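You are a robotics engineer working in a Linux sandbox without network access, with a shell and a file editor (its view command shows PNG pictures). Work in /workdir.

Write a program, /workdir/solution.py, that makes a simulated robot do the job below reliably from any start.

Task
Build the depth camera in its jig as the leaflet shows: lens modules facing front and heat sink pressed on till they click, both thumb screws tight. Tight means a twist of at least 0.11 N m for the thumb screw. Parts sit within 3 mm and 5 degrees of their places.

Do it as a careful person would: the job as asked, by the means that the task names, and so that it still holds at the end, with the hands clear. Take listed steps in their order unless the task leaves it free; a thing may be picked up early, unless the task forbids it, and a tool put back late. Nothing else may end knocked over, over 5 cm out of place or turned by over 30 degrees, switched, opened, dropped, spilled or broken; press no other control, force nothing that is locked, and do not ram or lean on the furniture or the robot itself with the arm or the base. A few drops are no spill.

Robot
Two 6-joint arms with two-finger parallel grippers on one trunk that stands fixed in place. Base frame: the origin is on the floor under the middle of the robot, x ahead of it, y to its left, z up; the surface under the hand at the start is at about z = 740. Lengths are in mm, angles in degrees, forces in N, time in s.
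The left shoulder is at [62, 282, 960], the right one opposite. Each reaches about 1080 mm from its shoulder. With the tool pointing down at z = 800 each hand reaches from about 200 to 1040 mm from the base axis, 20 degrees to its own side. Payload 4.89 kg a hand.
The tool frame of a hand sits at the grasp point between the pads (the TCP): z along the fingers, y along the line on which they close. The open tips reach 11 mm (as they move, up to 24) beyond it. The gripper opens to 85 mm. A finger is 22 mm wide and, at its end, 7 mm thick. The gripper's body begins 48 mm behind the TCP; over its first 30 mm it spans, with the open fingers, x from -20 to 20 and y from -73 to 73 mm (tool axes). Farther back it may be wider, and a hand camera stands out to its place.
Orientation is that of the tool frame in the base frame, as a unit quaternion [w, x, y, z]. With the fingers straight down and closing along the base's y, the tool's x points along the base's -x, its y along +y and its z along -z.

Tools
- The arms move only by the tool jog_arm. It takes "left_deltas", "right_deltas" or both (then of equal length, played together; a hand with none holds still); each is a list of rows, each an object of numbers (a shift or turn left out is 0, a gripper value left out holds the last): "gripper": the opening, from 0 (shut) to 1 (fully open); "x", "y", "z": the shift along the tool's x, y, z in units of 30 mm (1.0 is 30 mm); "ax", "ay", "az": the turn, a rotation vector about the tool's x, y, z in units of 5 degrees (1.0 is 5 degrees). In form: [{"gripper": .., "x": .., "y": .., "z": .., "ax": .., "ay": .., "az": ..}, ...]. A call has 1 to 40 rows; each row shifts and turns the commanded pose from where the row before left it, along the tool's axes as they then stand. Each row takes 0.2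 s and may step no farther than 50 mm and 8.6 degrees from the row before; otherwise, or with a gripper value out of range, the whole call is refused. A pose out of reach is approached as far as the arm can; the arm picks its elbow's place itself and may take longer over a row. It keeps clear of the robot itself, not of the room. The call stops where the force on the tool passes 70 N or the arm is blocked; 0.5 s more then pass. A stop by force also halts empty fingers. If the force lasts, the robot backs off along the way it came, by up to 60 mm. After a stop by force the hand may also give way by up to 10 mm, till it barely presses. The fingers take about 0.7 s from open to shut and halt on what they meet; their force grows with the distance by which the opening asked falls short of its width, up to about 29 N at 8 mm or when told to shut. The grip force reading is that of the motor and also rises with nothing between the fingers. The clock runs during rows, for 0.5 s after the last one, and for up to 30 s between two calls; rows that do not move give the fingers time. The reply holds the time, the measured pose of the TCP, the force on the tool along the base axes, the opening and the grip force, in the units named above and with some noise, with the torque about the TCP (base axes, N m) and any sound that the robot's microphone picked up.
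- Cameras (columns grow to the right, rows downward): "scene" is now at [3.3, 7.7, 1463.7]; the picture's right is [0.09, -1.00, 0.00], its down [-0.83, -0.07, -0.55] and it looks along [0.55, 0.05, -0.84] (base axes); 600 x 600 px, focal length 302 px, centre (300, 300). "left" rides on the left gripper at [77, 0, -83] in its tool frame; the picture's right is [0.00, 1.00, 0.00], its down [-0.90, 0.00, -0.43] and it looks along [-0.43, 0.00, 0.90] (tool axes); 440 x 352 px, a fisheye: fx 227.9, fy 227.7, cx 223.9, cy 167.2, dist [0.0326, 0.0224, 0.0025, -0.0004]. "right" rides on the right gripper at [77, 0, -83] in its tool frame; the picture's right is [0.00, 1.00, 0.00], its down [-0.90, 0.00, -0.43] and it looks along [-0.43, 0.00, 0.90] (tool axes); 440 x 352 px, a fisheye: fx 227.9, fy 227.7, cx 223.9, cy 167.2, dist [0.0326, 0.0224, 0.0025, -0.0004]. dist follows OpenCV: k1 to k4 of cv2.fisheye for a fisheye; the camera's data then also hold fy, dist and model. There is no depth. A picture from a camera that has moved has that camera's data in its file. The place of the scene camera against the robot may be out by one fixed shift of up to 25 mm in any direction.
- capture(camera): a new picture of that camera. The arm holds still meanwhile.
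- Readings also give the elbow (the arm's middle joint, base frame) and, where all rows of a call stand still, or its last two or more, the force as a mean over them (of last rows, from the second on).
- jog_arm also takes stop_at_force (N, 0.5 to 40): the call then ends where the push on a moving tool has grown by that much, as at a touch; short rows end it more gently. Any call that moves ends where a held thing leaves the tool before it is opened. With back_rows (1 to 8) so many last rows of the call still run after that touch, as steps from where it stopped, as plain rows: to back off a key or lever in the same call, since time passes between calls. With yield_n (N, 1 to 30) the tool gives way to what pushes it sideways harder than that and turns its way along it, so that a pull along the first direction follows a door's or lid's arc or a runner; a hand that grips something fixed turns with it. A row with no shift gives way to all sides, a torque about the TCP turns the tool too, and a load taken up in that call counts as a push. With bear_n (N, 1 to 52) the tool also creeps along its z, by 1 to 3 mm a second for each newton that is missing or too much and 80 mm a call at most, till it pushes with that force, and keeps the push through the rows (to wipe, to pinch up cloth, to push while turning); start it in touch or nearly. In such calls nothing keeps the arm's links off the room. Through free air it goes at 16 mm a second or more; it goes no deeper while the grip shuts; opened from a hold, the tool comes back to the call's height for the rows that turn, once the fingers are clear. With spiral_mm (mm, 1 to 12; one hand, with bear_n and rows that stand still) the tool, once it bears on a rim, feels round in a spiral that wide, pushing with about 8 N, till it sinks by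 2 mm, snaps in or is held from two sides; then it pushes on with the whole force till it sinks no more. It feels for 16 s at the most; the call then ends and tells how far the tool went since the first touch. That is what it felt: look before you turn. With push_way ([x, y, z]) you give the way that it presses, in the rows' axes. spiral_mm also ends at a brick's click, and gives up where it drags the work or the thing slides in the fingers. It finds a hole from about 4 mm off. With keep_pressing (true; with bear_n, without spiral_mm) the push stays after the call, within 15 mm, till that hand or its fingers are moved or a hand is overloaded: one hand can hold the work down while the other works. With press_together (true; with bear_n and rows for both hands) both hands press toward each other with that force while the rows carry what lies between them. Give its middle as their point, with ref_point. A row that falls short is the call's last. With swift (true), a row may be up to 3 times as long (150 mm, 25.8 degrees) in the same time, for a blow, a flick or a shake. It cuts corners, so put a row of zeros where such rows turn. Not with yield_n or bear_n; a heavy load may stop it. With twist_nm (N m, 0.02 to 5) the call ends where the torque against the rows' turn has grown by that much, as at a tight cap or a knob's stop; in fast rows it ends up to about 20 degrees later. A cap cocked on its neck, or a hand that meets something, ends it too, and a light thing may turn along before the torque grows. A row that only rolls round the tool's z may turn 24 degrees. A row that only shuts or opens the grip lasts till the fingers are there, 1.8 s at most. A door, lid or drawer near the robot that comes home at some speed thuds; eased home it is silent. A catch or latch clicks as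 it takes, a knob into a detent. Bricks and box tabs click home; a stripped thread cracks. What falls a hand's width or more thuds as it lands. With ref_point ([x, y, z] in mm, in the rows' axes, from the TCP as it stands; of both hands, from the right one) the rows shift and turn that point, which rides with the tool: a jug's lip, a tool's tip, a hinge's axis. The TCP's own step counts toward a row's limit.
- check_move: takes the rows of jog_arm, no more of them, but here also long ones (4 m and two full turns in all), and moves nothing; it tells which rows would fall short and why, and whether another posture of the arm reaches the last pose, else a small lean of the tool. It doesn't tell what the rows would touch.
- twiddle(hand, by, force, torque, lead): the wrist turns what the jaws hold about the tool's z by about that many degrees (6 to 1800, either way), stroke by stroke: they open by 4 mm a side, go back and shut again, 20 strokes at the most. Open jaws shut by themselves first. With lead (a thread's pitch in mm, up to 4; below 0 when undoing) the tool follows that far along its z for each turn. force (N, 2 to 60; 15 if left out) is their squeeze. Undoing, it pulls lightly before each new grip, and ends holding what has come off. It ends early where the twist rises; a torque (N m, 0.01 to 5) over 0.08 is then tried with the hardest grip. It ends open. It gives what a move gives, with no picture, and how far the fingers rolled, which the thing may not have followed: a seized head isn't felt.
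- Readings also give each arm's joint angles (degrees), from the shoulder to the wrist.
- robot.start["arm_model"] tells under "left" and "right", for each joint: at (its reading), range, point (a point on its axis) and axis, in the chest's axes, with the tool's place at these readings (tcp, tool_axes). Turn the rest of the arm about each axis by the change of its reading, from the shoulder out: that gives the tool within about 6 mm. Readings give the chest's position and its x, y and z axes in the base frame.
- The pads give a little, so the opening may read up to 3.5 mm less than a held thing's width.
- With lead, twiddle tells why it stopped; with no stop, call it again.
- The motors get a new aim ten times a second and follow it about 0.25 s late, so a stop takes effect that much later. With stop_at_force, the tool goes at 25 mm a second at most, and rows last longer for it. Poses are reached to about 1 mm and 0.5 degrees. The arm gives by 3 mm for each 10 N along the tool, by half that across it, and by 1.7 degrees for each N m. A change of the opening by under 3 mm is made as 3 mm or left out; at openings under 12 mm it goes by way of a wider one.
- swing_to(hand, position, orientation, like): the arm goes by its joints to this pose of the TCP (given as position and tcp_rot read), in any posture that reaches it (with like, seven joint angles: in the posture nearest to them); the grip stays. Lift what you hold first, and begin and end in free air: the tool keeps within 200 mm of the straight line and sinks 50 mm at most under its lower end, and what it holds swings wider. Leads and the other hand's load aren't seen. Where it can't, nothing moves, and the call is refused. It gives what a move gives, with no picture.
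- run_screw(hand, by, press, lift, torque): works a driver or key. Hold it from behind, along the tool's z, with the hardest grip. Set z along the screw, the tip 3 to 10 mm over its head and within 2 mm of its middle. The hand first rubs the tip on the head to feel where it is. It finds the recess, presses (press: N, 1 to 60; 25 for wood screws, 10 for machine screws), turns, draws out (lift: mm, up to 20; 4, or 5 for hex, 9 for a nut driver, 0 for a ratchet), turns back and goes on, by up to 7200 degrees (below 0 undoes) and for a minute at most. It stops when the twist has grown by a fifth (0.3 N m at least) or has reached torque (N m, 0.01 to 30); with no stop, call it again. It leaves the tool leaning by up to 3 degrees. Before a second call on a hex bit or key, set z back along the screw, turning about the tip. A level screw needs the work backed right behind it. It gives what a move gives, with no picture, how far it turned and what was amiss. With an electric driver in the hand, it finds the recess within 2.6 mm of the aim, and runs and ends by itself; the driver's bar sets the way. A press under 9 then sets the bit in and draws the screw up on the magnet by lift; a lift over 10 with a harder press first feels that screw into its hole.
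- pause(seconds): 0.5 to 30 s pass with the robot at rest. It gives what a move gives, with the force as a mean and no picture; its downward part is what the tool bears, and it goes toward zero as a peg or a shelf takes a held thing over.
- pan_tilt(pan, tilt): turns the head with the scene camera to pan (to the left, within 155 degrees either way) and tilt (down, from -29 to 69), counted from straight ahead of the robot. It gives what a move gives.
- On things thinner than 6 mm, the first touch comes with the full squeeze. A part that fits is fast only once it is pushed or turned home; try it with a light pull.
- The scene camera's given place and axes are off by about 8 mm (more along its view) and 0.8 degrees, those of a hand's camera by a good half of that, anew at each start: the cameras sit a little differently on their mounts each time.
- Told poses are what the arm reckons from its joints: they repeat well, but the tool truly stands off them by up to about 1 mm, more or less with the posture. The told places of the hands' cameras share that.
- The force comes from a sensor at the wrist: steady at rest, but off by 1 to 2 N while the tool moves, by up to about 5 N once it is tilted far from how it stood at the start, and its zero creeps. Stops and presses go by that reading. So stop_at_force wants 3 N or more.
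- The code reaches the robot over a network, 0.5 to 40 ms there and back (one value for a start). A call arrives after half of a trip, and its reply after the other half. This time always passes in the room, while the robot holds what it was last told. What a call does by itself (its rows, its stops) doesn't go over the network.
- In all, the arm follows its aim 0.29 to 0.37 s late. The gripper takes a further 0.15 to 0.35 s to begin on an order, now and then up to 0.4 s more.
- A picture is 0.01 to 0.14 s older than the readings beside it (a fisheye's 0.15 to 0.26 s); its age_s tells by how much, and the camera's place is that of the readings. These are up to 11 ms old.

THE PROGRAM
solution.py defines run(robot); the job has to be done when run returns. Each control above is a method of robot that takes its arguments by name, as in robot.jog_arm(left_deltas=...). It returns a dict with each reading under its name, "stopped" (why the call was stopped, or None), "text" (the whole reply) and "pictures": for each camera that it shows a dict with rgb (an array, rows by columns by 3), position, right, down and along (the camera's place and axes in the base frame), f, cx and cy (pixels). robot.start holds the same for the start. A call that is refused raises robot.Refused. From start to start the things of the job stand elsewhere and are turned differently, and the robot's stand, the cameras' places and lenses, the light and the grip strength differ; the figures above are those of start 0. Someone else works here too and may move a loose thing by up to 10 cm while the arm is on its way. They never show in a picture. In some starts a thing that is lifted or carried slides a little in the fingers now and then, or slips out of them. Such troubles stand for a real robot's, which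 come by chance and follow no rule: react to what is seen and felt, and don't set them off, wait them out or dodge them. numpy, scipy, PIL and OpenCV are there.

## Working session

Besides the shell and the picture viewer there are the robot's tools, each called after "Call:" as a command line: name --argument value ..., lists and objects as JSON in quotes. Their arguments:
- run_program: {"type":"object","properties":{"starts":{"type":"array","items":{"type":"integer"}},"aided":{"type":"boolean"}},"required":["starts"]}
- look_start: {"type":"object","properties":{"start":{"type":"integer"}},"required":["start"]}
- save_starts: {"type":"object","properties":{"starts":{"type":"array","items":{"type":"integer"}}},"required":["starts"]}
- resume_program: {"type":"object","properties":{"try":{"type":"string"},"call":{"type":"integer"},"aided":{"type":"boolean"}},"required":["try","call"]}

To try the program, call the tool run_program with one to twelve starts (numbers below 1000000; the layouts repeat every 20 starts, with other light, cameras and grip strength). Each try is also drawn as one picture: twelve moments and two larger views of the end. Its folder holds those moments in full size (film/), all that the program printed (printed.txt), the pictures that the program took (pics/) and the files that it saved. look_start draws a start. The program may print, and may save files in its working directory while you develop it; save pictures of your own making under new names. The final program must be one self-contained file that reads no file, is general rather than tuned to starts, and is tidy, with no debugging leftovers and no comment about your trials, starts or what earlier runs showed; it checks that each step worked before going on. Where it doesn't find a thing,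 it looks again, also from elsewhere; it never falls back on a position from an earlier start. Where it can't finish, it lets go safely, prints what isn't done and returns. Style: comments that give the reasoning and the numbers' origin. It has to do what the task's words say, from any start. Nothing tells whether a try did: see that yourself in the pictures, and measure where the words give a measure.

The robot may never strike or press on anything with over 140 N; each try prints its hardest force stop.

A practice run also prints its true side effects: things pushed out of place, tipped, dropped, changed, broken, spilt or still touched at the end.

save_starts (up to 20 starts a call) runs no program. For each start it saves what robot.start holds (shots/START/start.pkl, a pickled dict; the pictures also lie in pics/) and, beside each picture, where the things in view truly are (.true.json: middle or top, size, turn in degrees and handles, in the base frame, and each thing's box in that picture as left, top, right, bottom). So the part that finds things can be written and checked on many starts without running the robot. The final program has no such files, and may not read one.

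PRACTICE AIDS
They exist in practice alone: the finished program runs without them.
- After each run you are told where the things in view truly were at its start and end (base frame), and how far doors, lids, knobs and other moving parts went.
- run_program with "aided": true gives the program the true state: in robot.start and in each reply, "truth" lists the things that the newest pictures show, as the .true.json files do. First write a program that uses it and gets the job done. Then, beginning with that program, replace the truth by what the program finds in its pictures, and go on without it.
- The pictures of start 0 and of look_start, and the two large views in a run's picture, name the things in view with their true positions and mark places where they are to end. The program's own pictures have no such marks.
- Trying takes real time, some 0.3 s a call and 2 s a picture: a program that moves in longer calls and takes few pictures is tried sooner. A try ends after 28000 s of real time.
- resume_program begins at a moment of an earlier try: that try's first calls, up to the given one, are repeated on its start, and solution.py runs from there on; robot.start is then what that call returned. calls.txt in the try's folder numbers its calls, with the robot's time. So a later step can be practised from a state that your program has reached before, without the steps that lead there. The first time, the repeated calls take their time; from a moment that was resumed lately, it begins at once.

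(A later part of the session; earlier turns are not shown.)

```bash
cd /workdir; cat src/c_parts.py src/d_view.py
```

```text
# ---------------------------------------------------------------------------
# The things. All sizes were measured on the parts with the hand cameras.
# Each part's frame is that of the finished camera seen from its front: x to the
# right, y to the back, z up.
# ---------------------------------------------------------------------------
BENCH_Z = 740.0      # the task's figure for the bench top
PAD_Z = 745.0        # the foam pads are 5 mm thick
JIG_Z = 750.0        # the jig's plate is 10 mm thick

CASE_FLOOR, CASE_TOP = 4.0, 36.0
POSTS = [(-40.0, 48.0), (40.0, 48.0)]
SOCKETS = {"red": (-30.0, -27.0), "yellow": (0.0, -27.0), "blue": (30.0, -27.0), "heat sink": (0.0, 27.0)}
BOARD_TOP, CHIP_TOP, CAN_TOP = 2.0, 2.7, 16.0
BOARD_IN_CASE = shift(0, -7, 8.3)   # the board's holes (y = 29) on the case's pins (y = 22)
PLATE_IN_CASE = shift(0, -55.8, CASE_FLOOR + 15.7)
COVER_IN_CASE = shift(0, 0, CASE_TOP + 4)
HEAD_RADIUS, HEAD_HEIGHT, SHAFT_LENGTH = 9.0, 13.5, 9.3


def case_shape():
    """The case with its jig; the origin is the middle of the case's underside."""
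    s = Shape(3.0, 12.0)
    s.box(-51.5, 51.5, -61, 61, 0, CASE_FLOOR, "", "beige")
    s.box(-51.5, 51.5, 58.3, 61, 0, CASE_TOP, "", "beige")
    s.loop([(x, y, CASE_TOP) for x, y in [(-51.4, -60.9), (-51.4, 60.9), (51.4, 60.9), (51.4, -60.9),
                                          (48.6, -60.9), (48.6, 58.1), (-48.6, 58.1), (-48.6, -60.9)]])
    s.line((-48, 58.1, CASE_FLOOR), (48, 58.1, CASE_FLOOR))
    s.box(-76.7, 76.7, -83.4, 83.4, -10, -0.3, "top")
    for k in (-1, 1):
        s.box(k * 48.6, k * 51.4, -60.9, 60.9, 0, CASE_TOP, "", "beige")
        s.line((k * 48.6, -50, CASE_FLOOR), (k * 48.6, 58, CASE_FLOOR))
        s.rod((k * 40, 48.1, CASE_FLOOR), CASE_TOP - CASE_FLOOR, 5.75, paint="yellow")
        s.circle((k * 40, 48.1, CASE_TOP), 2.6)
        for y0, y1 in ((-60.9, -58.7), (-53.5, -51.3)):
            s.box(k * 43.7, k * 48.6, y0, y1, CASE_FLOOR, 33.8, "top")
        for j in (-1, 1):
            s.line((k * 51.4, j * 60.9, 10), (k * 51.4, j * 60.9, CASE_TOP))
            s.circle((k * 69.1, j * 76.1, -0.3), 4.9)
            s.box(k * 30, k * 52, j * 61.5, j * 71.5, -0.3, 2.5, "", "black")
            s.box(k * 52, k * 62, j * 35, j * 71.5, -0.3, 8, "", "black")
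    return s


def pad_shape(side):
    """The origin is the middle of the top. The left pad has rails, the right one tubes and the plate's holder."""
    s = Shape(4.0, 12.0)
    s.box(-115, 115, -100, 100, BENCH_Z - PAD_Z, 0, "top")
    s.face(*s.boxes[-1], 2, 1, "pink")
    if side == "left":
        for x in (19.5, 69.5):
            s.box(x - 3.5, x + 3.5, 2, 86, 0, 8, "top")
    else:
        s.box(-81, 21, -80.5, -69.5, 0, 8, "top")
        for y in (0, 60):
            s.rod((75, y, 0), 16, 10)
    return s


def board_shape():
    """The origin is the middle of the board's underside. The metal can is its handle."""
    s = Shape(2.5, 6.0)
    s.box(-41.8, 41.8, -40.8, 40.8, 0, BOARD_TOP, "top")
    s.face(*s.boxes[-1], 2, 1, "green")
    s.box(-19.8, 19.8, -1.8, 9.7, BOARD_TOP, CAN_TOP - 0.3, "top sides")
    s.face(*s.boxes[-1], 2, 1, "grey")
    s.box(-8.2, 8.2, 19.8, 34.2, BOARD_TOP, 2.5, "top")
    for k in (-1, 1):
        s.circle((k * 33, 29, BOARD_TOP), 2.65)
    for name, (x, y) in SOCKETS.items():
        a, b = (18.55, 9.55) if name == "heat sink" else (9.55, 8.55)
        for wall in (0, 1.95):
            s.rectangle(x - a - wall, x + a + wall, y - b - wall, y + b + wall, 4.6)
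        for k in (-1, 1):
            for wall in ((x + k * a, x + k * (a + 1.95), y - b, y + b), (x - a, x + a, y + k * b, y + k * (b + 1.95))):
                s.box(*wall, BOARD_TOP, 4.5, "")
                s.face(*s.boxes[-1], 2, 1, "black" if name == "heat sink" else name)
    return s


def lens_shape(paint):
    """The origin is the middle of the foot; the barrel points to -y. Only its chamfer tells the foot from a flank."""
    s = Shape(1.5, 4.0)
    s.box(-9, 9, -8, 8, 2, 19, paint=paint)
    s.box(-7.9, 7.9, -6.9, 6.9, 0, 2, "foot", paint)
    s.rod((0, -13, 10.8), 5, 5.75, axis=1, paint="black")
    return s


def sink_shape():
    """The origin is the middle of the foot; five fins run along x. Bare metal has no colour: edges are its paint."""
    s = Shape(2.0, 4.0, mirrors=True)
    s.box(-17.9, 17.9, -9, 9, 0, 17.7)
    for axis, paints in enumerate([("edge", "edge"), ("plain", "plain"), ("plain", "fins")]):
        for side, paint in zip((-1, 1), paints):
            s.border(axis, side, 2.5)
            s.face(*(s.boxes[0] + np.outer((3, -3), 1 - np.eye(3)[axis])), axis, side, paint)
    for y in np.arange(-7.1, 8, 2.03):
        s.line((-17, y, 17.7), (17, y, 17.7))
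        for x in (-17.9, 17.9):
            s.line((x, y, 5), (x, y, 17.7))
    return s


def plate_shape():
    """The origin is the plate's middle. It has three windows and four chamfered corners."""
    s = Shape(2.0, 5.0)
    s.box(-47.4, 47.4, -1.85, 1.85, -12.1, 12.1, "")
    s.box(-44.2, 44.2, -1.85, 1.85, -15.3, 15.3, "", "teal")
    s.patches = [(p, *rest) for p, *rest in s.patches if min(np.hypot(p[0] - x, p[2]) for x in (-30, 0, 30)) > 9.5]
    half = [(44.2, -15.3), (47.4, -12.1), (47.4, 12.1), (44.2, 15.3)]
    outline = half + [(-x, -z) for x, z in half]
    for face in (-1, 1):
        s.loop([(x, 1.85 * face, z) for x, z in outline])
        for x in (-30, 0, 30):
            s.circle((x, 2.3 * face, 0), 9.4, axis=1)
    for x, z in outline:
        s.line((x, -1.85, z), (x, 1.85, z))
    return s


def cover_shape():
    """The origin is the middle of the upper face; a rim under the cover fits into the case."""
    s = Shape(3.0, 8.0)
    s.box(-51.3, 51.3, -60.9, 60.9, -4, 0, "top")
    s.face(*s.boxes[-1], 2, 1, "beige")
    s.border(2, 1, 6)    # the case is of the same beige
    s.box(-47, 47, -50, 40, -7, -4, "")
    s.box(-7.35, 7.35, -33.6, 29.1, 0, 11.6)
    s.face(*s.boxes[-1], 2, 1, "beige")
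    for x, y in POSTS:
        s.circle((x, y, 0), 3.0)
        s.circle((x, y, 0), 3.0)    # twice, for only the holes tell the back from the front
    return s


def screw_shape():
    """The origin is where the shaft meets the head; z points out of the head."""
    s = Shape(1.5, 3.5)
    # The head's rims and the tip are rounded: their edges show 0.9 mm short of the ends.
    s.rod((0, 0, 0.9), HEAD_HEIGHT - 1.7, HEAD_RADIUS, paint="black")
    s.rod((0, 0, 0.9 - SHAFT_LENGTH), SHAFT_LENGTH, 2.3, edges="sides foot", paint="steel")
    return s


def tip_reach(gap):
    """How far the finger tips stand beyond the TCP: they swing on 57.5 mm links, from 11 mm (open) to 24."""
    return np.sqrt(57.5 ** 2 - (gap / 2 - 5.5) ** 2) - 33.0


@lru_cache(maxsize=64)
def hand_shape(gap, camera=False):
    """The gripper in its tool frame. Its edges are those of the pads that face the camera."""
    s, tip = Shape(1.5), tip_reach(gap)
    for k in (-1, 1):
        inner, outer = k * (gap / 2 + 1.4), k * (gap / 2 + 6.6)
        s.loop([(11, inner, tip - 3.9), (11, outer, tip - 3.9), (11, outer, tip - 37.9), (11, inner, tip - 37.9)])
        s.box(-11, 11, k * gap / 2, k * (gap / 2 + 7), tip - 38, tip, "")
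        s.box(-8, 8, k * gap / 2, k * (gap / 2 + 13), tip - 38, tip - 6, "")
        s.box(-13, 13, k * gap / 2, k * (gap / 2 + 20), tip - 50, tip - 34, "")
        s.box(-19, 19, k * (gap / 2 + 1), k * (gap / 2 + 32), -60, tip - 45, "")
    s.box(-20, 20, -73, 73, -90, -52, "")
    s.box(-60, 40, -45, 45, -150, -75, "")
    if camera:
        s.box(40, 100, -25, 25, -130, -76, "")
    return s


CASE = case_shape()


# ---------------------------------------------------------------------------
# Pictures, and fitting shapes to their edges.
# ---------------------------------------------------------------------------
MOUNT = frame((77, 0, -83), (-0.430, 0, 0.903), (-0.903, 0, -0.430))    # a hand's camera in its tool frame

# A paint is told by the log ratios of red and of blue to green, after dividing by the bench's grey. Light and
# shade move it along a line: the table gives the two ends and the scatter round it, as measured in the pictures.
PAINTS = {"red": ((0.5, 0), (1.2, -0.07), 0.15), "yellow": ((0.14, -0.55), (0.19, -1.4), 0.19),
          "blue": ((-0.05, 0.35), (-0.5, 0.55), 0.12), "green": ((-0.15, -0.13), (-0.8, -0.48), 0.1),
          "teal": ((-0.12, 0.06), (-0.6, 0.12), 0.06), "beige": ((0.06, -0.07), (0.08, -0.16), 0.04),
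          "pink": ((0.2, 0.025), (0.35, 0.02), 0.07), "grey": ((0, 0), (0, 0.02), 0.09),
          "black": ((0, 0), (0.1, 0.02), 0.13)}


def blur(image, sigma):
    return cv2.GaussianBlur(image, (0, 0), sigma)


def ramp(values, zero, one):
    return np.clip((values - zero) / (one - zero), 0, 1)


def bench_colour(rgb):
    """The commonest of the nearly neutral colours in a picture."""
    pixels = cv2.blur(rgb.astype(np.float32), (5, 5))[::3, ::3].reshape(-1, 3)
    pixels = pixels[(pixels.min(1) > 70) & (pixels.max(1) < 245)]
    tints = np.log(pixels[:, [0, 2]] / pixels[:, [1]])
    counts = ndimage.gaussian_filter(np.histogram2d(*tints.T, 40, [[-0.2, 0.2]] * 2)[0], 1)
    commonest = np.array(np.unravel_index(counts.argmax(), counts.shape)) / 100 - 0.195
    return np.median(pixels[np.linalg.norm(tints - commonest, axis=1) < 0.025], 0)


class View:
    """One picture of a hand camera, with all that tells where it was taken from."""

    def __init__(self, picture, arm):
        self.rgb = picture["rgb"]
        # Scaled to one mean brightness, so that edge strengths mean the same in any light.
        self.image = self.rgb.astype(np.float32) * np.float32(140 / max(np.percentile(self.rgb, 70), 20))
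        self.size = np.array(self.rgb.shape[1::-1])
        self.focal = np.array([picture["f"], picture["fy"]])
        self.centre = np.array([picture["cx"], picture["cy"]])
        self.dist = np.asarray(picture["dist"], float)
        self.arm, self.tool, self.gap = arm, arm.pose, arm.gap
        self.hand = hand_shape(round(arm.gap, 1))

    @property
    def pose(self):
        # The place told with the picture is some mm out; the tool's reading and the calibrated mount are not.
        return self.tool @ MOUNT @ self.arm.mount_error

    def pixels(self, local):
        """Points in the camera's own frame to pixels, by OpenCV's fisheye model."""
        r = np.maximum(np.hypot(local[..., 0], local[..., 1]), 1e-9)
        t = np.arctan2(r, local[..., 2])
        bent = t * np.polyval([*self.dist[::-1], 1.0], t * t)
        return local[..., :2] * (bent / r)[..., None] * self.focal + self.centre

    def project(self, points):
        return self.pixels(apply(inv(self.pose), points))

    def rays(self, uv):
        m = (np.asarray(uv, float) - self.centre) / self.focal
        bent = np.maximum(np.linalg.norm(m, axis=-1), 1e-9)
        t = bent
        for _ in range(10):
            t = bent / np.polyval([*self.dist[::-1], 1.0], t * t)
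        local = np.concatenate([m * (np.sin(t) / bent)[..., None], np.cos(t)[..., None]], -1)
        return local @ self.pose[:3, :3].T

    def on_plane(self, uv, z):
        d, eye = self.rays(uv), self.pose[:3, 3]
        return eye + d * ((z - eye[2]) / np.minimum(d[..., 2], -1e-3))[..., None]

    def sees(self, points, others=(), margin=4):
        """Which points (base frame) are in the picture and hidden neither by the hand nor by the others."""
        uv, eye = self.project(points), self.pose[:3, 3]
        free = ((uv > margin) & (uv < self.size - 1 - margin)).all(1)
        for shape, T, grow in [(self.hand, self.tool, 1.2)] + [(s, T, -0.05) for s, T in others]:
            free &= ~shape.hides(apply(inv(T), points), apply(inv(T), eye), grow)
        return free

    @cached_property
    def open_pixels(self):
        """1 where the picture shows the room, 0 on the hand and along the border."""
        grid = np.stack(np.meshgrid(*(np.arange(1.5, n, 4) for n in self.size)), -1)
        to_tool = inv(self.tool) @ self.pose
        far = apply(inv(self.tool), self.pose[:3, 3] + 300 * self.rays(grid.reshape(-1, 2)))
        free = ~self.hand.hides(far, to_tool[:3, 3], 3.0).reshape(grid.shape[:2])
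        free = np.kron(free, np.ones((4, 4), np.float32))
        return np.pad(free[1:-1, 1:-1], 1)

    @cached_property
    def paints(self):
        """For each paint a map from 1 (the pixel has it) to -1 (it has not); 0 where nothing is known."""
        colour = blur(self.rgb.astype(np.float32), 0.8) / np.float32(self.arm.white)
        logs = np.log(colour + 0.1)    # the 0.1 keeps the grain of dark pixels from looking like colour
        tint, light = logs[..., [0, 2]] - logs[..., [1]], colour.max(2)
        maps = {}
        for name, (a, b, scatter) in PAINTS.items():
            along = np.subtract(b, a)
            off = tint - a - np.clip((tint - a) @ along / (along @ along), 0, 1)[..., None] * along
            maps[name] = np.exp(-0.5 * (off ** 2).sum(2) / scatter ** 2)
        maps["black"] *= ramp(light, 0.68, 0.48)
        # Parts lie on the pads and hide them: only the bare bench speaks against a pad.
        maps["pink"] = 0.5 + 0.5 * (maps["pink"] - maps["grey"] * (1 - maps["beige"]) * (1 - maps["pink"]))
        # Bare metal shows as grey that differs from the ground round it; the heat sink also by its edges and fins.
        ground = cv2.medianBlur(self.rgb, 61) / np.float32(self.arm.white)
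        odd = ramp(np.linalg.norm(colour - ground, axis=2), 0, 0.3)
        ripple = np.sqrt(blur(((logs - blur(logs, 1.6)) ** 2).mean(2), 1.3))
        ripple -= np.percentile(ripple, 25)    # the picture's grain
        ribbed, grey = ramp(ripple, 0.02, 0.05), maps["grey"] * ramp(blur(light, 2), 0.4, 0.55)
        maps["steel"] = maps["grey"] * odd * ramp(light, 0.3, 0.45)
        maps["metal"] = blur(grey * np.maximum(odd, ramp(ripple, 0, 0.08)), 1)
        maps["edge"] = ramp(ripple, 0.002, 0.02)
        maps["fins"] = ribbed * (0.5 + 0.5 * maps["metal"])
        maps["plain"] = (1 - ribbed) * (0.5 + 0.5 * maps["metal"])
        return {name: np.float32((2 * m - 1) * self.open_pixels) for name, m in maps.items()}

    def outline(self, shape, T, others=()):
        """The visible edge points of a shape: in its own frame, in the picture, and their directions there."""
        eye = apply(inv(T), self.pose[:3, 3])
        points, tangents = shape.edges(eye)
        placed = apply(T, points)
        uv = self.project(placed)
        d = self.project(apply(T, points + tangents)) - uv
        keep = np.linalg.norm(d, axis=1) > 0.3 * self.focal[0] / np.linalg.norm(eye)    # not seen end on
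        if shape is not self.hand:
            keep &= ~shape.hides(points, eye) & self.sees(placed, others)
        if shape.mirrors:    # it melts into what it stands on
            keep &= placed[:, 2] > placed[:, 2].min() + 2.5
        return points[keep], uv[keep], unit(d[keep])


def sample(image, uv, how=cv2.INTER_LINEAR):
    flat = np.asarray(uv, np.float32).reshape(-1, np.shape(uv)[-2], 2)
    values = cv2.remap(image, flat[..., 0], flat[..., 1], how, borderMode=cv2.BORDER_REPLICATE)
    return values.reshape(*np.shape(uv)[:-1], -1)


class Matches:
    """For each visible edge point of a shape, the colour step in the picture within reach pixels across it."""

    def __init__(self, view, shape, T, reach, others=()):
        self.view = view
        self.points, uv, along = view.outline(shape, T, others)
        self.normals = along[:, ::-1] * [-1, 1]
        self.offsets = self.weights = np.zeros(len(uv))
        self.found = uv
        if not len(uv):
            return
        s = np.arange(-reach - 1.5, reach + 1.51, 0.25)
        across = uv[:, None] + s[:, None] * self.normals[:, None]
        profile = sum(sample(view.image, across + k * along[:, None], cv2.INTER_CUBIC) for k in (-1.2, 0, 1.2)) / 3
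        slope = np.linalg.norm(ndimage.gaussian_filter1d(profile, 2, axis=1, order=1) * 4, axis=2)
        before, here, after = slope[:, :-2], slope[:, 1:-1], slope[:, 2:]
        peaks = (here >= before) & (here > after) & (np.abs(s[1:-1]) <= reach)
        merit = peaks * np.minimum(here, 25) * np.exp(-0.5 * (s[1:-1] / (0.6 * reach)) ** 2)
        best = np.arange(len(uv)), merit.argmax(1)
        a, b, c = before[best], here[best], after[best]
        # Grain alone makes steps of up to about 3 grey levels a pixel; from 15 on an edge is beyond doubt.
        self.weights = np.clip((b - 3) / 12, 0, 1) * (merit[best] > 0)
        top = s[1:-1][best[1]] + 0.125 * (a - c) / np.minimum(a - 2 * b + c, -1e-6)
        self.offsets = np.where(self.weights > 0, top, 0)
        self.found = uv + self.offsets[:, None] * self.normals

    def errors(self, in_camera):
        return ((self.view.pixels(apply(in_camera, self.points)) - self.found) * self.normals).sum(1)

    def agreement(self):
        return self.weights * np.exp(-0.5 * (self.offsets / 0.7) ** 2)


def improve(errors, x, weights, scale, sigmas):
    """One robust Gauss-Newton step on errors(x), with a pull of x towards zero as loose as sigmas."""
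    e = errors(x)
    J = np.stack([(errors(x + 0.01 * d) - e) / 0.01 for d in np.eye(len(x))], 1)
    pull, step = 1 / np.asarray(sigmas, float) ** 2, np.zeros(len(x))
    for _ in range(5):
        w = weights / (1 + ((e + J @ step) / scale) ** 2) ** 2
        step = -np.linalg.solve(J.T @ (J * w[:, None]) + np.diag(pull), J.T @ (w * e) + pull * x)
    return x + step


def fit(shape, guess, views, sigmas, reaches=(3, 2, 1.5, 1.2), others=(), about=None):
    """Moves a shape onto its edges in the views. Gives the pose and the share of the edges that agree.

    sigmas are the shifts and turns to be expected, in the frame about (the guess itself if none is given).
    """
    about = guess if about is None else about
    own, x = inv(about) @ guess, np.zeros(6)
    cameras = [inv(view.pose) @ about for view in views]
    for reach in reaches:
        sets = [Matches(view, shape, about @ motion(x) @ own, reach, others) for view in views]

        def errors(x):
            T = motion(x) @ own
            return np.concatenate([m.errors(camera @ T) for m, camera in zip(sets, cameras)])

        x = improve(errors, x, np.concatenate([m.weights for m in sets]), 0.5 * reach, sigmas)
    T = about @ motion(x) @ own
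    return T, agreement(shape, T, views, others)


def agreement(shape, T, views, others=()):
    shares = np.concatenate([Matches(view, shape, T, 1.5, others).agreement() for view in views])
    return shares.sum() / (len(shares) + 8)    # a few chance hits on a mostly hidden shape must not count
```

```bash
cd /workdir; cat src/e_find.py src/f_arm.py
```

```text
# ---------------------------------------------------------------------------
# Finding things: a colour tells roughly where, the painted skin how it lies, the edges exactly.
# ---------------------------------------------------------------------------
RANDOM = np.random.default_rng(0)


def ground(points, others):
    """The height of the others (upright shapes with their poses), or else of the bench, at each point."""
    heights = np.full(points.shape[:-1], BENCH_Z)
    for shape, T in others:
        near = np.linalg.norm((points - T[:3, 3])[..., :2], axis=-1) < shape.radius + 10
        heights[near] = np.maximum(heights[near], shape.height(apply(inv(T), points[near])) + T[2, 3])
    return heights


def spots(paint, size, views, others=()):
    """The places on the bench where a patch of that paint and length stands out, best first."""
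    cell = 3.0
    grid = np.stack(np.meshgrid(np.arange(250, 1050, cell), np.arange(-750, 750, cell), [0]), -1)[:, :, 0]
    grid[..., 2] = ground(grid, others) + 12    # most parts show at about that height
    found, seen = 0, 0
    for view in views:
        uv = view.project(grid)
        # Flat lines of sight smear every upright thing over the bench, so they count for little.
        weight = np.clip(unit(view.pose[:3, 3] - grid)[..., 2] - 0.55, 0, 0.3)
        found += weight * np.maximum(sample(view.paints[paint], uv)[..., 0], 0)
        seen += weight * sample(view.open_pixels, uv)[..., 0]
    share = ndimage.gaussian_filter(found / np.maximum(seen, 0.2), 0.25 * size / cell)
    # A lead or a long edge of the same colour goes on beyond the patch.
    ring = [ndimage.shift(share, spoke[:2] * (0.85 * size + 8) / cell, order=0) for spoke in spokes_round(2, 16)]
    merit = share - 0.7 * np.max(ring, 0)
    peaks = (share == ndimage.maximum_filter(share, int(size / cell))) & (merit > 0.01)
    return list(grid[peaks][np.argsort(-merit[peaks])])


def evidence(shape, poses, views, others=(), buried=False):
    """For each pose: the skin's area (mm2) that shows the right paint less that with a wrong one, and all in sight."""
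    points, normals, paints = shape.skin
    names, layer = np.unique(paints, return_inverse=True)
    net = whole = 0
    for view in views:
        in_camera = np.float32(inv(view.pose) @ poses)
        axes = in_camera[:, :3, :3].transpose(0, 2, 1)
        local = points @ axes + in_camera[:, None, :3, 3]
        to_eye = -(axes @ in_camera[:, :3, 3:])[..., 0] - shape.centre
        area = np.maximum(-((normals @ axes) * unit(local)).sum(2), 0) * shape.skin_in_sight[(to_eye @ SIGHT_LINES.T).argmax(1)]
        if others:
            area *= [view.sees(apply(T, points), others) for T in poses]
        uv = np.clip(view.pixels(local), 0, view.size - 1) + layer[:, None] * [0, view.size[1]]
        values = sample(np.vstack([view.paints[name] for name in names]), uv)[..., 0]
        values = np.where(buried, -1, values)
        net, whole = net + (area * values).sum(1), whole + (area * (values != 0)).sum(1)
    return net / len(views), whole / len(views)


def paint_share(shape, T, views, others=()):
    """From 1, if all of the skin that is in sight shows its paint, to -1."""
    net, whole = evidence(shape, T[None], views, others)
    return net[0] / (whole[0] + 20)


def jittered(poses, centre, shifts, turns):
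    """Each pose shifted, and turned about centre (in its own frame), at random along and about the base's axes."""
    new = poses.copy()
    spin = Rotation.from_rotvec(RANDOM.normal(size=(len(poses), 3)) * turns, degrees=True).as_matrix()
    new[:, :3, :3] = spin @ poses[:, :3, :3]
    new[:, :3, 3] += (poses[:, :3, :3] - new[:, :3, :3]) @ centre + RANDOM.normal(size=(len(poses), 3)) * shifts
    return new


def search(shape, spot, views, ups, tilt, others=()):
    """The best few poses near that spot, by evolution from random ones. ups are the shape's axes that may point up."""
    corners, centre, radius = shape.hull[::max(1, len(shape.hull) // 150)], shape.centre, shape.radius
    span = np.arange(-radius - 50, radius + 50, 2.0)
    floor = np.float32(ground(spot + np.stack(np.meshgrid(span, span, [0]), -1)[:, :, 0], others))

    def over_floor(poses, points):
        placed = points @ poses[:, :3, :3].transpose(0, 2, 1) + poses[:, None, :3, 3]
        return placed[..., 2] - sample(floor, (placed[..., :2] - spot[:2] - span[0]) / 2, cv2.INTER_NEAREST)[..., 0]

    def merit(poses):
        # Nothing sinks into the bench, and little lies higher than the pads and their rails.
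        foot = (poses[:, 2, :3] @ corners.T).min(1) + poses[:, 2, 3] - BENCH_Z
        net = evidence(shape, poses, views, buried=bool(others) and over_floor(poses, shape.skin[0]) < -2)[0]
        return net - radius * (np.maximum(-1 - foot, 0) + 0.03 * np.maximum(foot - 5, 0))

    poses = np.array([turn(z=RANDOM.uniform(0, 360)) @ inv(frame((0, 0, 0), ups[i % len(ups)], (0.6, 0.5, 0.4)))
                      for i in range(360)])
    poses[:, :3, 3] = spot - poses[:, :3, :3] @ centre
    poses = jittered(poses, centre, (0.15 * radius, 0.15 * radius, 2), (tilt / 2, tilt / 2, 0))
    if others:    # half of them start at rest on whatever is there
        poses[:180, 2, 3] -= over_floor(poses[:180], shape.hull).min(1)
    merits = merit(poses)
    # Many lines of descent at first, so that look-alike poses are all tried; then fewer, with finer steps.
    for lines, step in ((36, 1.0), (18, 0.6), (9, 0.35), (4, 0.2)):
        best = np.argsort(-merits)[:lines]
        poses, merits = poses[best], merits[best]
        for _ in range(6):
            young = jittered(np.repeat(poses, 144 // lines, 0), centre, step * (1.5 + 0.04 * radius),
                             step * np.array([tilt / 3, tilt / 3, 9]))
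            young_merits = merit(young).reshape(lines, -1)
            pick = young_merits.argmax(1)
            better = young_merits.max(1) > merits
            poses[better] = young.reshape(lines, -1, 4, 4)[better, pick[better]]
            merits = np.maximum(merits, young_merits.max(1))
    order = np.argsort(-merits)
    return poses[order], merits[order]


def settle(shape, guesses, views, others, tilt):
    """The best edge fit from any of the guesses, and then from shaken copies of it: edges side by side can trap a fit."""
    def best(poses):
        return max((fit(shape, T, views, [3, 3, 3, tilt, tilt, 6], (4, 3, 2, 1.5, 1.2), others, shift(*apply(T, shape.centre)))
                    for T in poses), key=lambda result: result[1] + 0.5 * paint_share(shape, result[0], views, others))

    T = best(guesses)[0]
    shaken = jittered(np.array([T] * 5), shape.centre, (1.5, 1.5, 2), (tilt / 2, tilt / 2, 3))
    return best([T, shift(z=3) @ T, shift(z=-3) @ T, *shaken])


def find_pad(shape, views, places):
    """A pad lies flat on the bench, with its back away from the robot."""
    results = [(None, 0.0)]
    for place in places:
        for T in search(shape, place, views, [UP], 0)[0]:
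            results += [fit(shape, shift(*T[:2, 3], PAD_Z) @ turn(z=(heading(T[:3, 0]) + way) % 180 - 180), views,
                            [10, 10, 0.5, 0.1, 0.1, 5], (8, 6, 4, 3, 2, 1.5)) for way in (0, 90)]
    return max(results, key=lambda result: result[1])


def find_case(view, places):
    """The case as one picture shows it, wherever the camera truly sits, and the share of its edges that agree."""
    results = [(None, 0.0)]
    for place in places:
        T = search(CASE, place, [view], [UP], 0)[0][0]
        results += [fit(CASE, shift(*T[:2, 3], JIG_Z + off) @ turn(z=heading(T[:3, 0])), [view],
                        [10, 10, 10, 0.5, 0.5, 5], (6, 4, 3, 2, 1.5)) for off in (-8, 0, 8)]
    return max(results, key=lambda result: result[1])


def calibrate(arm, views, case):
    """Finds how the camera truly sits on the hand, and the case as this arm reckons it, from views of the case."""
    x = np.zeros(12)

    def errors(x):
        mount, T = MOUNT @ motion(x[:6]), case @ motion(x[6:])
        return np.concatenate([m.errors(inv(m.view.tool @ mount) @ T) for m in sets]
                              + [m.errors(inv(mount)) for m in pads])

    def step(scale):
        # The task gives the mount's error as about 4 mm and half a degree.
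        return improve(errors, x, np.concatenate([m.weights for m in sets] + [4 * m.weights for m in pads]),
                       scale, [4, 4, 6, 0.5, 0.5, 0.5, 20, 20, 1, 0.3, 0.3, 10])

    # The case has many edges side by side, so each picture is first matched by itself.
    sets = [Matches(view, CASE, find_case(view, [apply(case, (0, 0, 15))])[0], 1.5) for view in views]
    pads = []
    for scale in (30, 8, 3, 1):
        x = step(scale)
    # Then the finger pads join in: they tie the camera to the grip.
    for reach in (6, 4, 3, 2, 1.5, 1.2):
        arm.mount_error = motion(x[:6])
        sets = [Matches(view, CASE, case @ motion(x[6:]), min(reach, 2)) for view in views]
        pads = [Matches(view, view.hand, view.tool, reach) for view in views]
        x = step(0.5 * reach)
    arm.mount_error, case = motion(x[:6]), case @ motion(x[6:])
    return case, min(agreement(CASE, case, [view]) for view in views)


# ---------------------------------------------------------------------------
# The arms.
# ---------------------------------------------------------------------------
FULL_GAP = 85.0
FINGERS_DOWN = turn(y=180)     # the task's "straight down" pose: the camera is on the robot's side
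GIVE = 0.5                     # mm that the arm gives for each newton, as measured when it presses down


class Trouble(Exception):
    """A step did not come out as it should."""


class Lost(Trouble):
    """A part is not to be found."""


def hand_down(position, bearing=0.0, lean=0.0):
    """The tool pointing down, its camera looking towards that heading; a lean above 0 raises the camera."""
    return shift(*position) @ turn(z=bearing) @ FINGERS_DOWN @ turn(y=lean)


class Arm:
    def __init__(self, robot, side, state):
        self.robot, self.side, self.state = robot, side, state
        self.sign = 1 if side == "left" else -1
        self.mount_error, self.offset = np.eye(4), np.zeros(3)    # of the camera on the hand, of the arm in the room
        self.aim = self.pose    # the commanded pose, which the rows of jog_arm build on
        self.base_joint = np.array(robot.start["arm_model"][side]["point"][0][:2])
        self.greys, self.clicks = [], 0

    @property
    def pose(self):
        w, x, y, z = self.state[self.side + "_tcp_rot"]
        return pose(self.state[self.side + "_position"] + self.offset, Rotation.from_quat([x, y, z, w]).as_matrix())

    @property
    def white(self):
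        """The bench's grey as this camera shows it. The first pictures show the most of the bench."""
        return np.median(self.greys[:5], 0)

    @property
    def gap(self):
        return self.state[self.side + "_finger_gap"]

    @property
    def force(self):
        return np.array(self.state.get(self.side + "_mean force", self.state[self.side + "_ft_force"]))

    def call(self, control, **arguments):
        reply = getattr(self.robot, control)(**arguments)
        if "clock" in reply:
            self.state.clear()
            self.state.update(reply)
        self.clicks += any(sound in str(reply.get("heard")) for sound in ("snap", "click"))
        return reply

    def look(self):
        picture = self.call("capture", camera=self.side)["pictures"][self.side]
        self.greys.append(bench_colour(picture["rgb"]) if len(self.greys) < 5 else None)
        return View(picture, self)

    def split(self, T):
        """A tool pose as its lean (a rotation vector) and its heading, counted from the middle of the wrist's range."""
        lean = tipping(UP, -T[:3, 2])
        bearing = heading(-(turn(*-lean) @ T)[:3, 0])
        return lean, wrap(bearing - self.middle(T[:3, 3]))

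    def middle(self, position):
        """The heading of the arm's plane, at which the last joint reads 0. The wrist stands 134 mm off that plane."""
        out = position[:2] - self.base_joint
        return heading(out) + self.sign * np.degrees(np.arcsin(134 / max(np.linalg.norm(out), 200)))

    def path(self, start, goal, step):
        """Poses along a straight line. The turn goes the way that keeps the last joint within its 175 degrees."""
        (lean0, roll0), (lean1, roll1) = self.split(start), self.split(goal)
        a, b = start[:3, 3], goal[:3, 3]
        bearing0, bearing1 = roll0 + self.middle(a), roll1 + self.middle(b)
        turning = np.linalg.norm(lean1 - lean0) + abs(bearing1 - bearing0)
        n = int(max(np.linalg.norm(b - a) / step, turning / 8)) + 1
        return [shift(*(a + t * (b - a))) @ turn(*(lean0 + t * (lean1 - lean0)))
                @ turn(z=bearing0 + t * (bearing1 - bearing0)) @ FINGERS_DOWN for t in np.arange(1, n + 1) / n]

    def rows(self, poses):
        steps = [inv(a) @ b for a, b in zip([self.aim] + poses, poses)]
        return [dict(zip(("x", "y", "z", "ax", "ay", "az"), map(float, [*(s[:3, 3] / 30), *(rotvec(s) / 5)])))
                for s in steps]

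    def play(self, poses, gap=None, **options):
        """Runs through the poses. Gives the reason if the robot stopped on the way."""
        for i in range(0, len(poses), 40):
            part = poses[i:i + 40]
            rows = self.rows(part)
            if gap is not None and i == 0:
                rows[0]["gripper"] = float(np.clip(gap / FULL_GAP, 0, 1))
            stopped = self.call("jog_arm", **{self.side + "_deltas": rows}, **options)["stopped"]
            if not stopped:
                self.aim = part[-1]
                continue
            # After a touch the commanded pose stays on the row's line; after any other stop it is the measured one.
            row = min(int(re.search(r"row (\d+)|$", stopped)[1] or 1), len(part))
            before, after = ([self.aim] + part)[row - 1:row + 1]
            way = unit((after - before)[:3, 3])
            on_line = shift(*way * (way @ (self.pose - after)[:3, 3])) @ after
            self.aim = on_line if "row's line" in stopped and max(apart(on_line, self.pose)) < 1.5 else self.pose
            return stopped
        return None

    def route(self, goals, step):
        poses = [self.aim]
        for goal in goals:
            poses += self.path(poses[-1], goal, step)
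        return poses[1:]

    def reaches(self, *goals):
        poses = self.route(goals, 100)
        poses = poses[::-(len(poses) // 40 + 1)][::-1]    # check_move takes 40 rows, but long ones
        return "short" not in self.call("check_move", **{self.side + "_deltas": self.rows(poses)})["text"]

    def follow(self, poses, gap=None, **options):
        """Runs through poses in free air and comes to rest there."""
        # Two rows of rest: the arm follows 0.37 s late at the worst, and a picture may be 0.26 s old.
        stopped = self.play(poses + poses[-1:] * 2, gap, **options)
        if stopped:
            raise Trouble(f"the {self.side} arm stopped: {stopped}")
        # Errors in the commanded pose must not add up. But each pose is also missed by up to 0.5 mm at random,
        # so only a part of a small difference is taken over.
        off = inv(self.aim) @ self.pose
        gains = (0.4, 0.2) if max(apart(self.aim, self.pose)) < 1.5 else (1, 1)
        self.aim = self.aim @ motion([*gains[0] * off[:3, 3], *gains[1] * rotvec(off)])

    def move(self, *goals, step=45.0, **options):
        self.follow(self.route(goals, step), **options)

    def creep(self, *goals):
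        """Moves close by things, and stops at a touch. The force reading is off by up to 2 N in motion."""
        self.move(*goals, step=5.0, stop_at_force=6)

    def grip(self, gap):
        self.play([self.aim], gap)
        return self.gap
```

```bash
cd /workdir; cat src/g_table.py
```

```text
# ---------------------------------------------------------------------------
# The loose parts: how each may lie, how it can be held and where it goes.
# ---------------------------------------------------------------------------
Grip = namedtuple("Grip", "pose width cost seats")    # the tool in the part's frame; seats: it fits into the case
# A spiral out to 2.5 mm, in steps of 0.7 mm and with 1.1 mm between its rounds: holes and sockets have more play.
SPIRAL = [0.5 * np.sqrt(n) * level(162 * np.sqrt(n)) for n in range(26)]


def top_grips(tips, closing, width, asides):
    """Grips from above with the finger tips at tips or, at some cost, beside or above that place."""
    return [Grip(frame(tips, -UP, way * closing) @ shift(aside, 0, -higher - tip_reach(width)), width,
                 2 * abs(aside) + 3 * higher, True)
            for way in (1, -1) for higher in (0, 3) for aside in asides]


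def slant_grips(middle, closing, width):
    """Grips from all round the closing line, to turn a part over or to take it out of a tight spot."""
    return [Grip(frame(middle, np.cross(closing, (0.6, 0.5, 0.4)) if closing[2] else -UP, way * closing)
                 @ turn(y=slant) @ shift(aside, 0, depth - tip_reach(width)), width, 3 * abs(aside) + 4 * (4 - depth), False)
            for way in (1, -1) for slant in range(0, 360, 15) for depth in (4, 2, 0, -2) for aside in (0, -2, 2)]


def edge_grips(thickness, width):
    """Grips across the width of a flat thing that lies on a face, at best near one of its ends."""
    return [Grip(frame((x, face * (depth - thickness / 2), 0), face * Y, way * UP) @ shift(z=-tip_reach(width)),
                 width, 60 - 2 * abs(x) + 2 * (8 - depth), False)
            for face in (1, -1) for way in (1, -1) for x in range(-30, 31, 15) for depth in (8, thickness - 0.5)]


class Thing:
    seated, hold = True, None

    def __init__(self, name, shape, place=None):
        self.name, self.shape, self.pose = name, shape, place

    @property
    def middle(self):
        return apply(self.pose, self.shape.centre)


class Part(Thing):
    """A thing that goes onto its base, at seat (in the base's frame)."""
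    ups, tilts = [UP], [15]   # the axes that may point up where it lies, and by how much they may be off
    ups_after_fall = []       # and those that may do so once it has fallen
    twins = []                # changes of its pose that leave it looking much the same
    symmetries = [np.eye(4)]  # changes of its pose in which it fits just as well
    rests = [UP]              # the axes that may point up where it is put down: each is a quarter turn from the first
    sure = 0.5                # the share of its edges that must agree in every view; look-alikes stay below it
    hover, entry = 30, 5      # mm above its seat at which it is looked at, and at which it may first touch
    clicks = False
    loose = 0.0               # mm that it stands above its seat before it is pressed or screwed home
    slack = 1.8               # mm above that up to which a touch is the seat, and not a rim
    slides = 10.0             # mm that it can slide down in the fingers and still be held
    release = 6.0             # mm by which the fingers open at the seat
    sweep = []                # the way on which it is slid over a rim, to feel for the opening
    # Where it is tried, one after the other. Arm and cameras together are good to about 1 mm.
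    asides = [np.eye(4)] + [shift(*1.3 * level(bearing)) for bearing in (0, 180, 60, 240, 120, 300)]

    def __init__(self, name, shape, base, seat):
        super().__init__(name, shape)
        self.base, self.seat = base, seat
        self.seated = self.clicked = self.fallen = False
        self.last_seen, self.trail, self.misfits, self.failed_grips = None, [], 0, []

    @property
    def home(self):
        return self.base.pose @ self.seat

    def off_seat(self):
        """By how much it is beside its seat, above it, and turned from it."""
        off = apply(inv(self.home), self.middle) - self.shape.centre
        return np.hypot(*off[:2]), off[2], min(apart(self.pose, self.home @ s)[1] for s in self.symmetries)

    def fall(self, T):
        """It has slipped on its way to that pose, and may now lie any way, or lean on something."""
        self.trail = np.linspace(self.pose, T, 30)
        self.pose, self.last_seen, self.fallen = None, apply(T, self.shape.centre), True
        self.ups, self.tilts = type(self).ups + self.ups_after_fall, type(self).tilts + [45]

    def plain(self, T):
        """One pose for all those that can't be told apart."""
        return T

    def odds(self, T):
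        """What speaks for a pose besides the picture, in shares of agreeing edges."""
        return 0.0


class Board(Part):
    side, paint, size = "left", "green", 80
    grips = top_grips((0, 4, CAN_TOP - 10), Y, 12, (0, -6, 6))
    hover = 45


class Lens(Part):
    side, size, ups, tilts, ups_after_fall = "left", 18, [UP, -Y], [25], [Y]
    twins = [around((0, 0, 10.5), turn(y=roll)) for roll in (90, 180, 270)]
    rests = [UP, X, -X, -Y]
    # In the case the fingers have room only before and behind a module: one of them bears on the barrel's rim.
    grips = (top_grips((0, -2.8, 6), Y, 21.6, (0, -3, 3))
             + slant_grips((0, -2.8, 10), Y, 21.6) + slant_grips((0, 0, 10), X, 18))
    clicks, entry, loose, slack, sweep = True, 2.7, 1.0, 1.2, SPIRAL[:17]

    def __init__(self, paint, board):
        super().__init__(paint + " lens module", lens_shape(paint), board, shift(*SOCKETS[paint], BOARD_TOP))
        self.paint = paint

    def odds(self, T):
        # The chamfer is out of sight on an upright model, which so has fewer edges that can disagree.
        # And a module that would not go in was most likely not upright.
        return 0.08 * (1 + self.misfits) * (T[2, 2] < 0.5 and np.abs(T[2, :3]).max() > 0.9999)


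class Sink(Part):
    side, paint, size, ups, ups_after_fall = "left", "metal", 36, [UP, Y], [-UP, X]
    twins = [around((0, 0, 8.85), turn(x=roll)) for roll in (90, 180, 270)]
    sure = 0.45
    symmetries = [np.eye(4), turn(z=180)]
    rests = [UP, Y, -Y]
    grips = top_grips((0, 0, 7), X, 36, (0, -3, 3)) + slant_grips((0, 0, 9), X, 36) + slant_grips((0, 0, 9), Y, 18)
    clicks, entry, loose = True, 2.0, 1.4


class Plate(Part):
    side, paint, size, ups, tilts = "right", "teal", 94, [UP, Y], [0, 10]
    # The lens barrels stand close behind the plate: the fingers take only its top 6.5 mm.
    grips = top_grips((0, 0, 9), Y, 4, (0, -15, 15, -30, 30)) + edge_grips(4, 31.5)
    hover, entry, slack, slides = 42, 30, 8, 6.5
    release = 10.0    # below 12 mm the gripper would first open wider
    # Its chamfers centre it from side to side, but each end has to hit a slot that is only 0.7 mm wider than it.
    sweep = [0.5 * step * Y for step in (0, 1, 2, 3, 1.5, 0, -1, -2, -3)]
    asides = [turn(z=yaw) for yaw in (0, 0.5, -0.5, 0, 1, -1)]

    def plain(self, T):
        # It looks the same every way round, and is kept as it came: with its right end on the right and its foot
        # down. Where it lies flat, its foot is the edge that is nearer to where the foot last was.
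        before = [apply(P, (0, 0, -15)) for P in (self.trail if self.pose is None else [self.pose])]

        def merit(T):
            foot = apply(T, (0, 0, -15))
            flat = abs(T[2, 2]) < 0.6 and before
            return -T[1, 0] - (np.linalg.norm((before - foot)[:, :2], axis=1).min() if flat else foot[2])

        return max((T @ turn(*half_turn) for half_turn in (0 * X, 180 * X, 180 * Y, 180 * UP)), key=merit)


class Cover(Part):
    side, paint, size, tilts = "right", "beige", 100, [10]
    twins = [turn(z=180)]
    sure, slack = 0.36, 2.3
    grips = top_grips((0, -2, 2.5), X, 15.5, (0, -12, 12))


class Screw(Part):
    side, paint, size, ups, tilts = "right", "black", 18, [UP, X], [25]
    # By its paint the head is much like a ball: its axis may point any way.
    twins = [around((0, 0, HEAD_HEIGHT / 2), turn(*slant * level(bearing)))
             for slant, step in ((45, 60), (90, 30), (135, 60), (180, 360)) for bearing in range(0, 360, step)]
    sure = 0.43
    symmetries = [turn(z=bearing) for bearing in range(0, 360, 15)]
    rests = [level(bearing) for bearing in range(0, 360, 30)]
    grips = ([grip for bearing in range(0, 180, 15) for grip in top_grips((0, 0, 3), level(bearing), 17.6, (0,))]
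             + [grip for bearing in range(0, 180, 30) for grip in slant_grips((0, 0, 7), level(bearing), 17.6)])
    entry, loose, slack, sweep = SHAFT_LENGTH, 4.2, 2.8, SPIRAL
    asides = [np.eye(4)] * 3

    def plain(self, T):
        across = np.cross(UP, T[:3, 2])
        return frame(T[:3, 3], T[:3, 2], across if np.linalg.norm(across) > 0.01 else Y)


def parts_in_order(case):
    """The leaflet's steps."""
    board = Board("circuit board", board_shape(), case, BOARD_IN_CASE)
    cover = Cover("cover", cover_shape(), case, COVER_IN_CASE)
    return [board, *(Lens(paint, board) for paint in ("red", "yellow", "blue")),
            Sink("heat sink", sink_shape(), board, shift(*SOCKETS["heat sink"], CHIP_TOP)),
            Plate("face plate", plate_shape(), case, PLATE_IN_CASE), cover,
            *(Screw(side + " thumb screw", screw_shape(), cover, shift(*post, 0))
              for side, post in zip(("left", "right"), POSTS))]


def recognise(part, spot, views, others, pads):
    """The pose of the part near that spot, and how sure it is: the least that any one view agrees with it."""
    shape = part.shape

    def merit(result):
        T, share = result
        # Nothing sinks into the ground; what seems to hover is fitted wrongly, unless it lies on something else.
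        amiss = 0.05 * abs(min(over_ground(shape, T, pads), 2)) + max(buried_share(shape, T, others) - 0.25, 0)
        return share + 0.5 * paint_share(shape, T, views, others) + part.odds(T) - amiss

    guesses = [T @ twin for up in part.ups for tilt in part.tilts for T in search(shape, spot, views, [up], tilt, others)[0][:1]
               for twin in [np.eye(4)] + part.twins]
    rough = [fit(shape, T, views, [3, 3, 3, 8, 8, 8], (4, 3, 2, 1.5), others, T @ shift(*shape.centre)) for T in guesses]
    results = []
    for T, _ in sorted(rough, key=merit, reverse=True)[:6]:
        T, share = settle(shape, [T], views, others, 6)
        T = part.plain(T)
        results.append((T, share))
        # Most things lie flat, and a fit can be some degrees off: the flat pose wins unless it fits clearly worse.
        axis = max(np.vstack([T[:3, :3].T, -T[:3, :3].T]), key=lambda axis: axis[2])
        if angle(axis, UP) < 15:
            T = around(apply(T, shape.centre), turn(*tipping(axis, UP))) @ T
            T, share = settle(shape, [T, shift(z=-over_ground(shape, T, pads)) @ T], views, others, 0.01)
            results.append((part.plain(T), share + 0.08))
    global LAST; LAST=[(float(merit(r)),float(r[1]),r[0]) for r in results] #DEV
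    T = max(results, key=merit)[0]
    gap = over_ground(shape, T, pads)
    if abs(gap) < 1.3:    # it lies on the ground, whose height is known better than the pictures tell
        T = fit(shape, shift(z=-gap) @ T, views, [1, 1, 0.01, 0.01, 0.01, 1], (1.5, 1.2), others, shift(*apply(T, shape.centre)))[0]
    # A screw in its tube and the plate in its holder are buried by up to a quarter.
    possible = buried_share(shape, T, others) < 0.35 and paint_share(shape, T, views, others) > 0.2
    return T, possible * min(agreement(shape, T, [view], others) for view in views)


def buried_share(shape, T, others):
    points = apply(T, shape.skin[0])
    return np.mean(points[:, 2] < ground(points, others) - 2)


def over_ground(shape, T, pads):
    """How far the shape is above the bench and the pads that lie on it."""
    points = apply(T, shape.hull)
    on_pad = np.any([(np.abs(apply(inv(pad), points)[:, :2]) < (113, 98)).all(1) for pad in pads], 0)
    return (points[:, 2] - np.where(on_pad, PAD_Z, BENCH_Z)).min()
```

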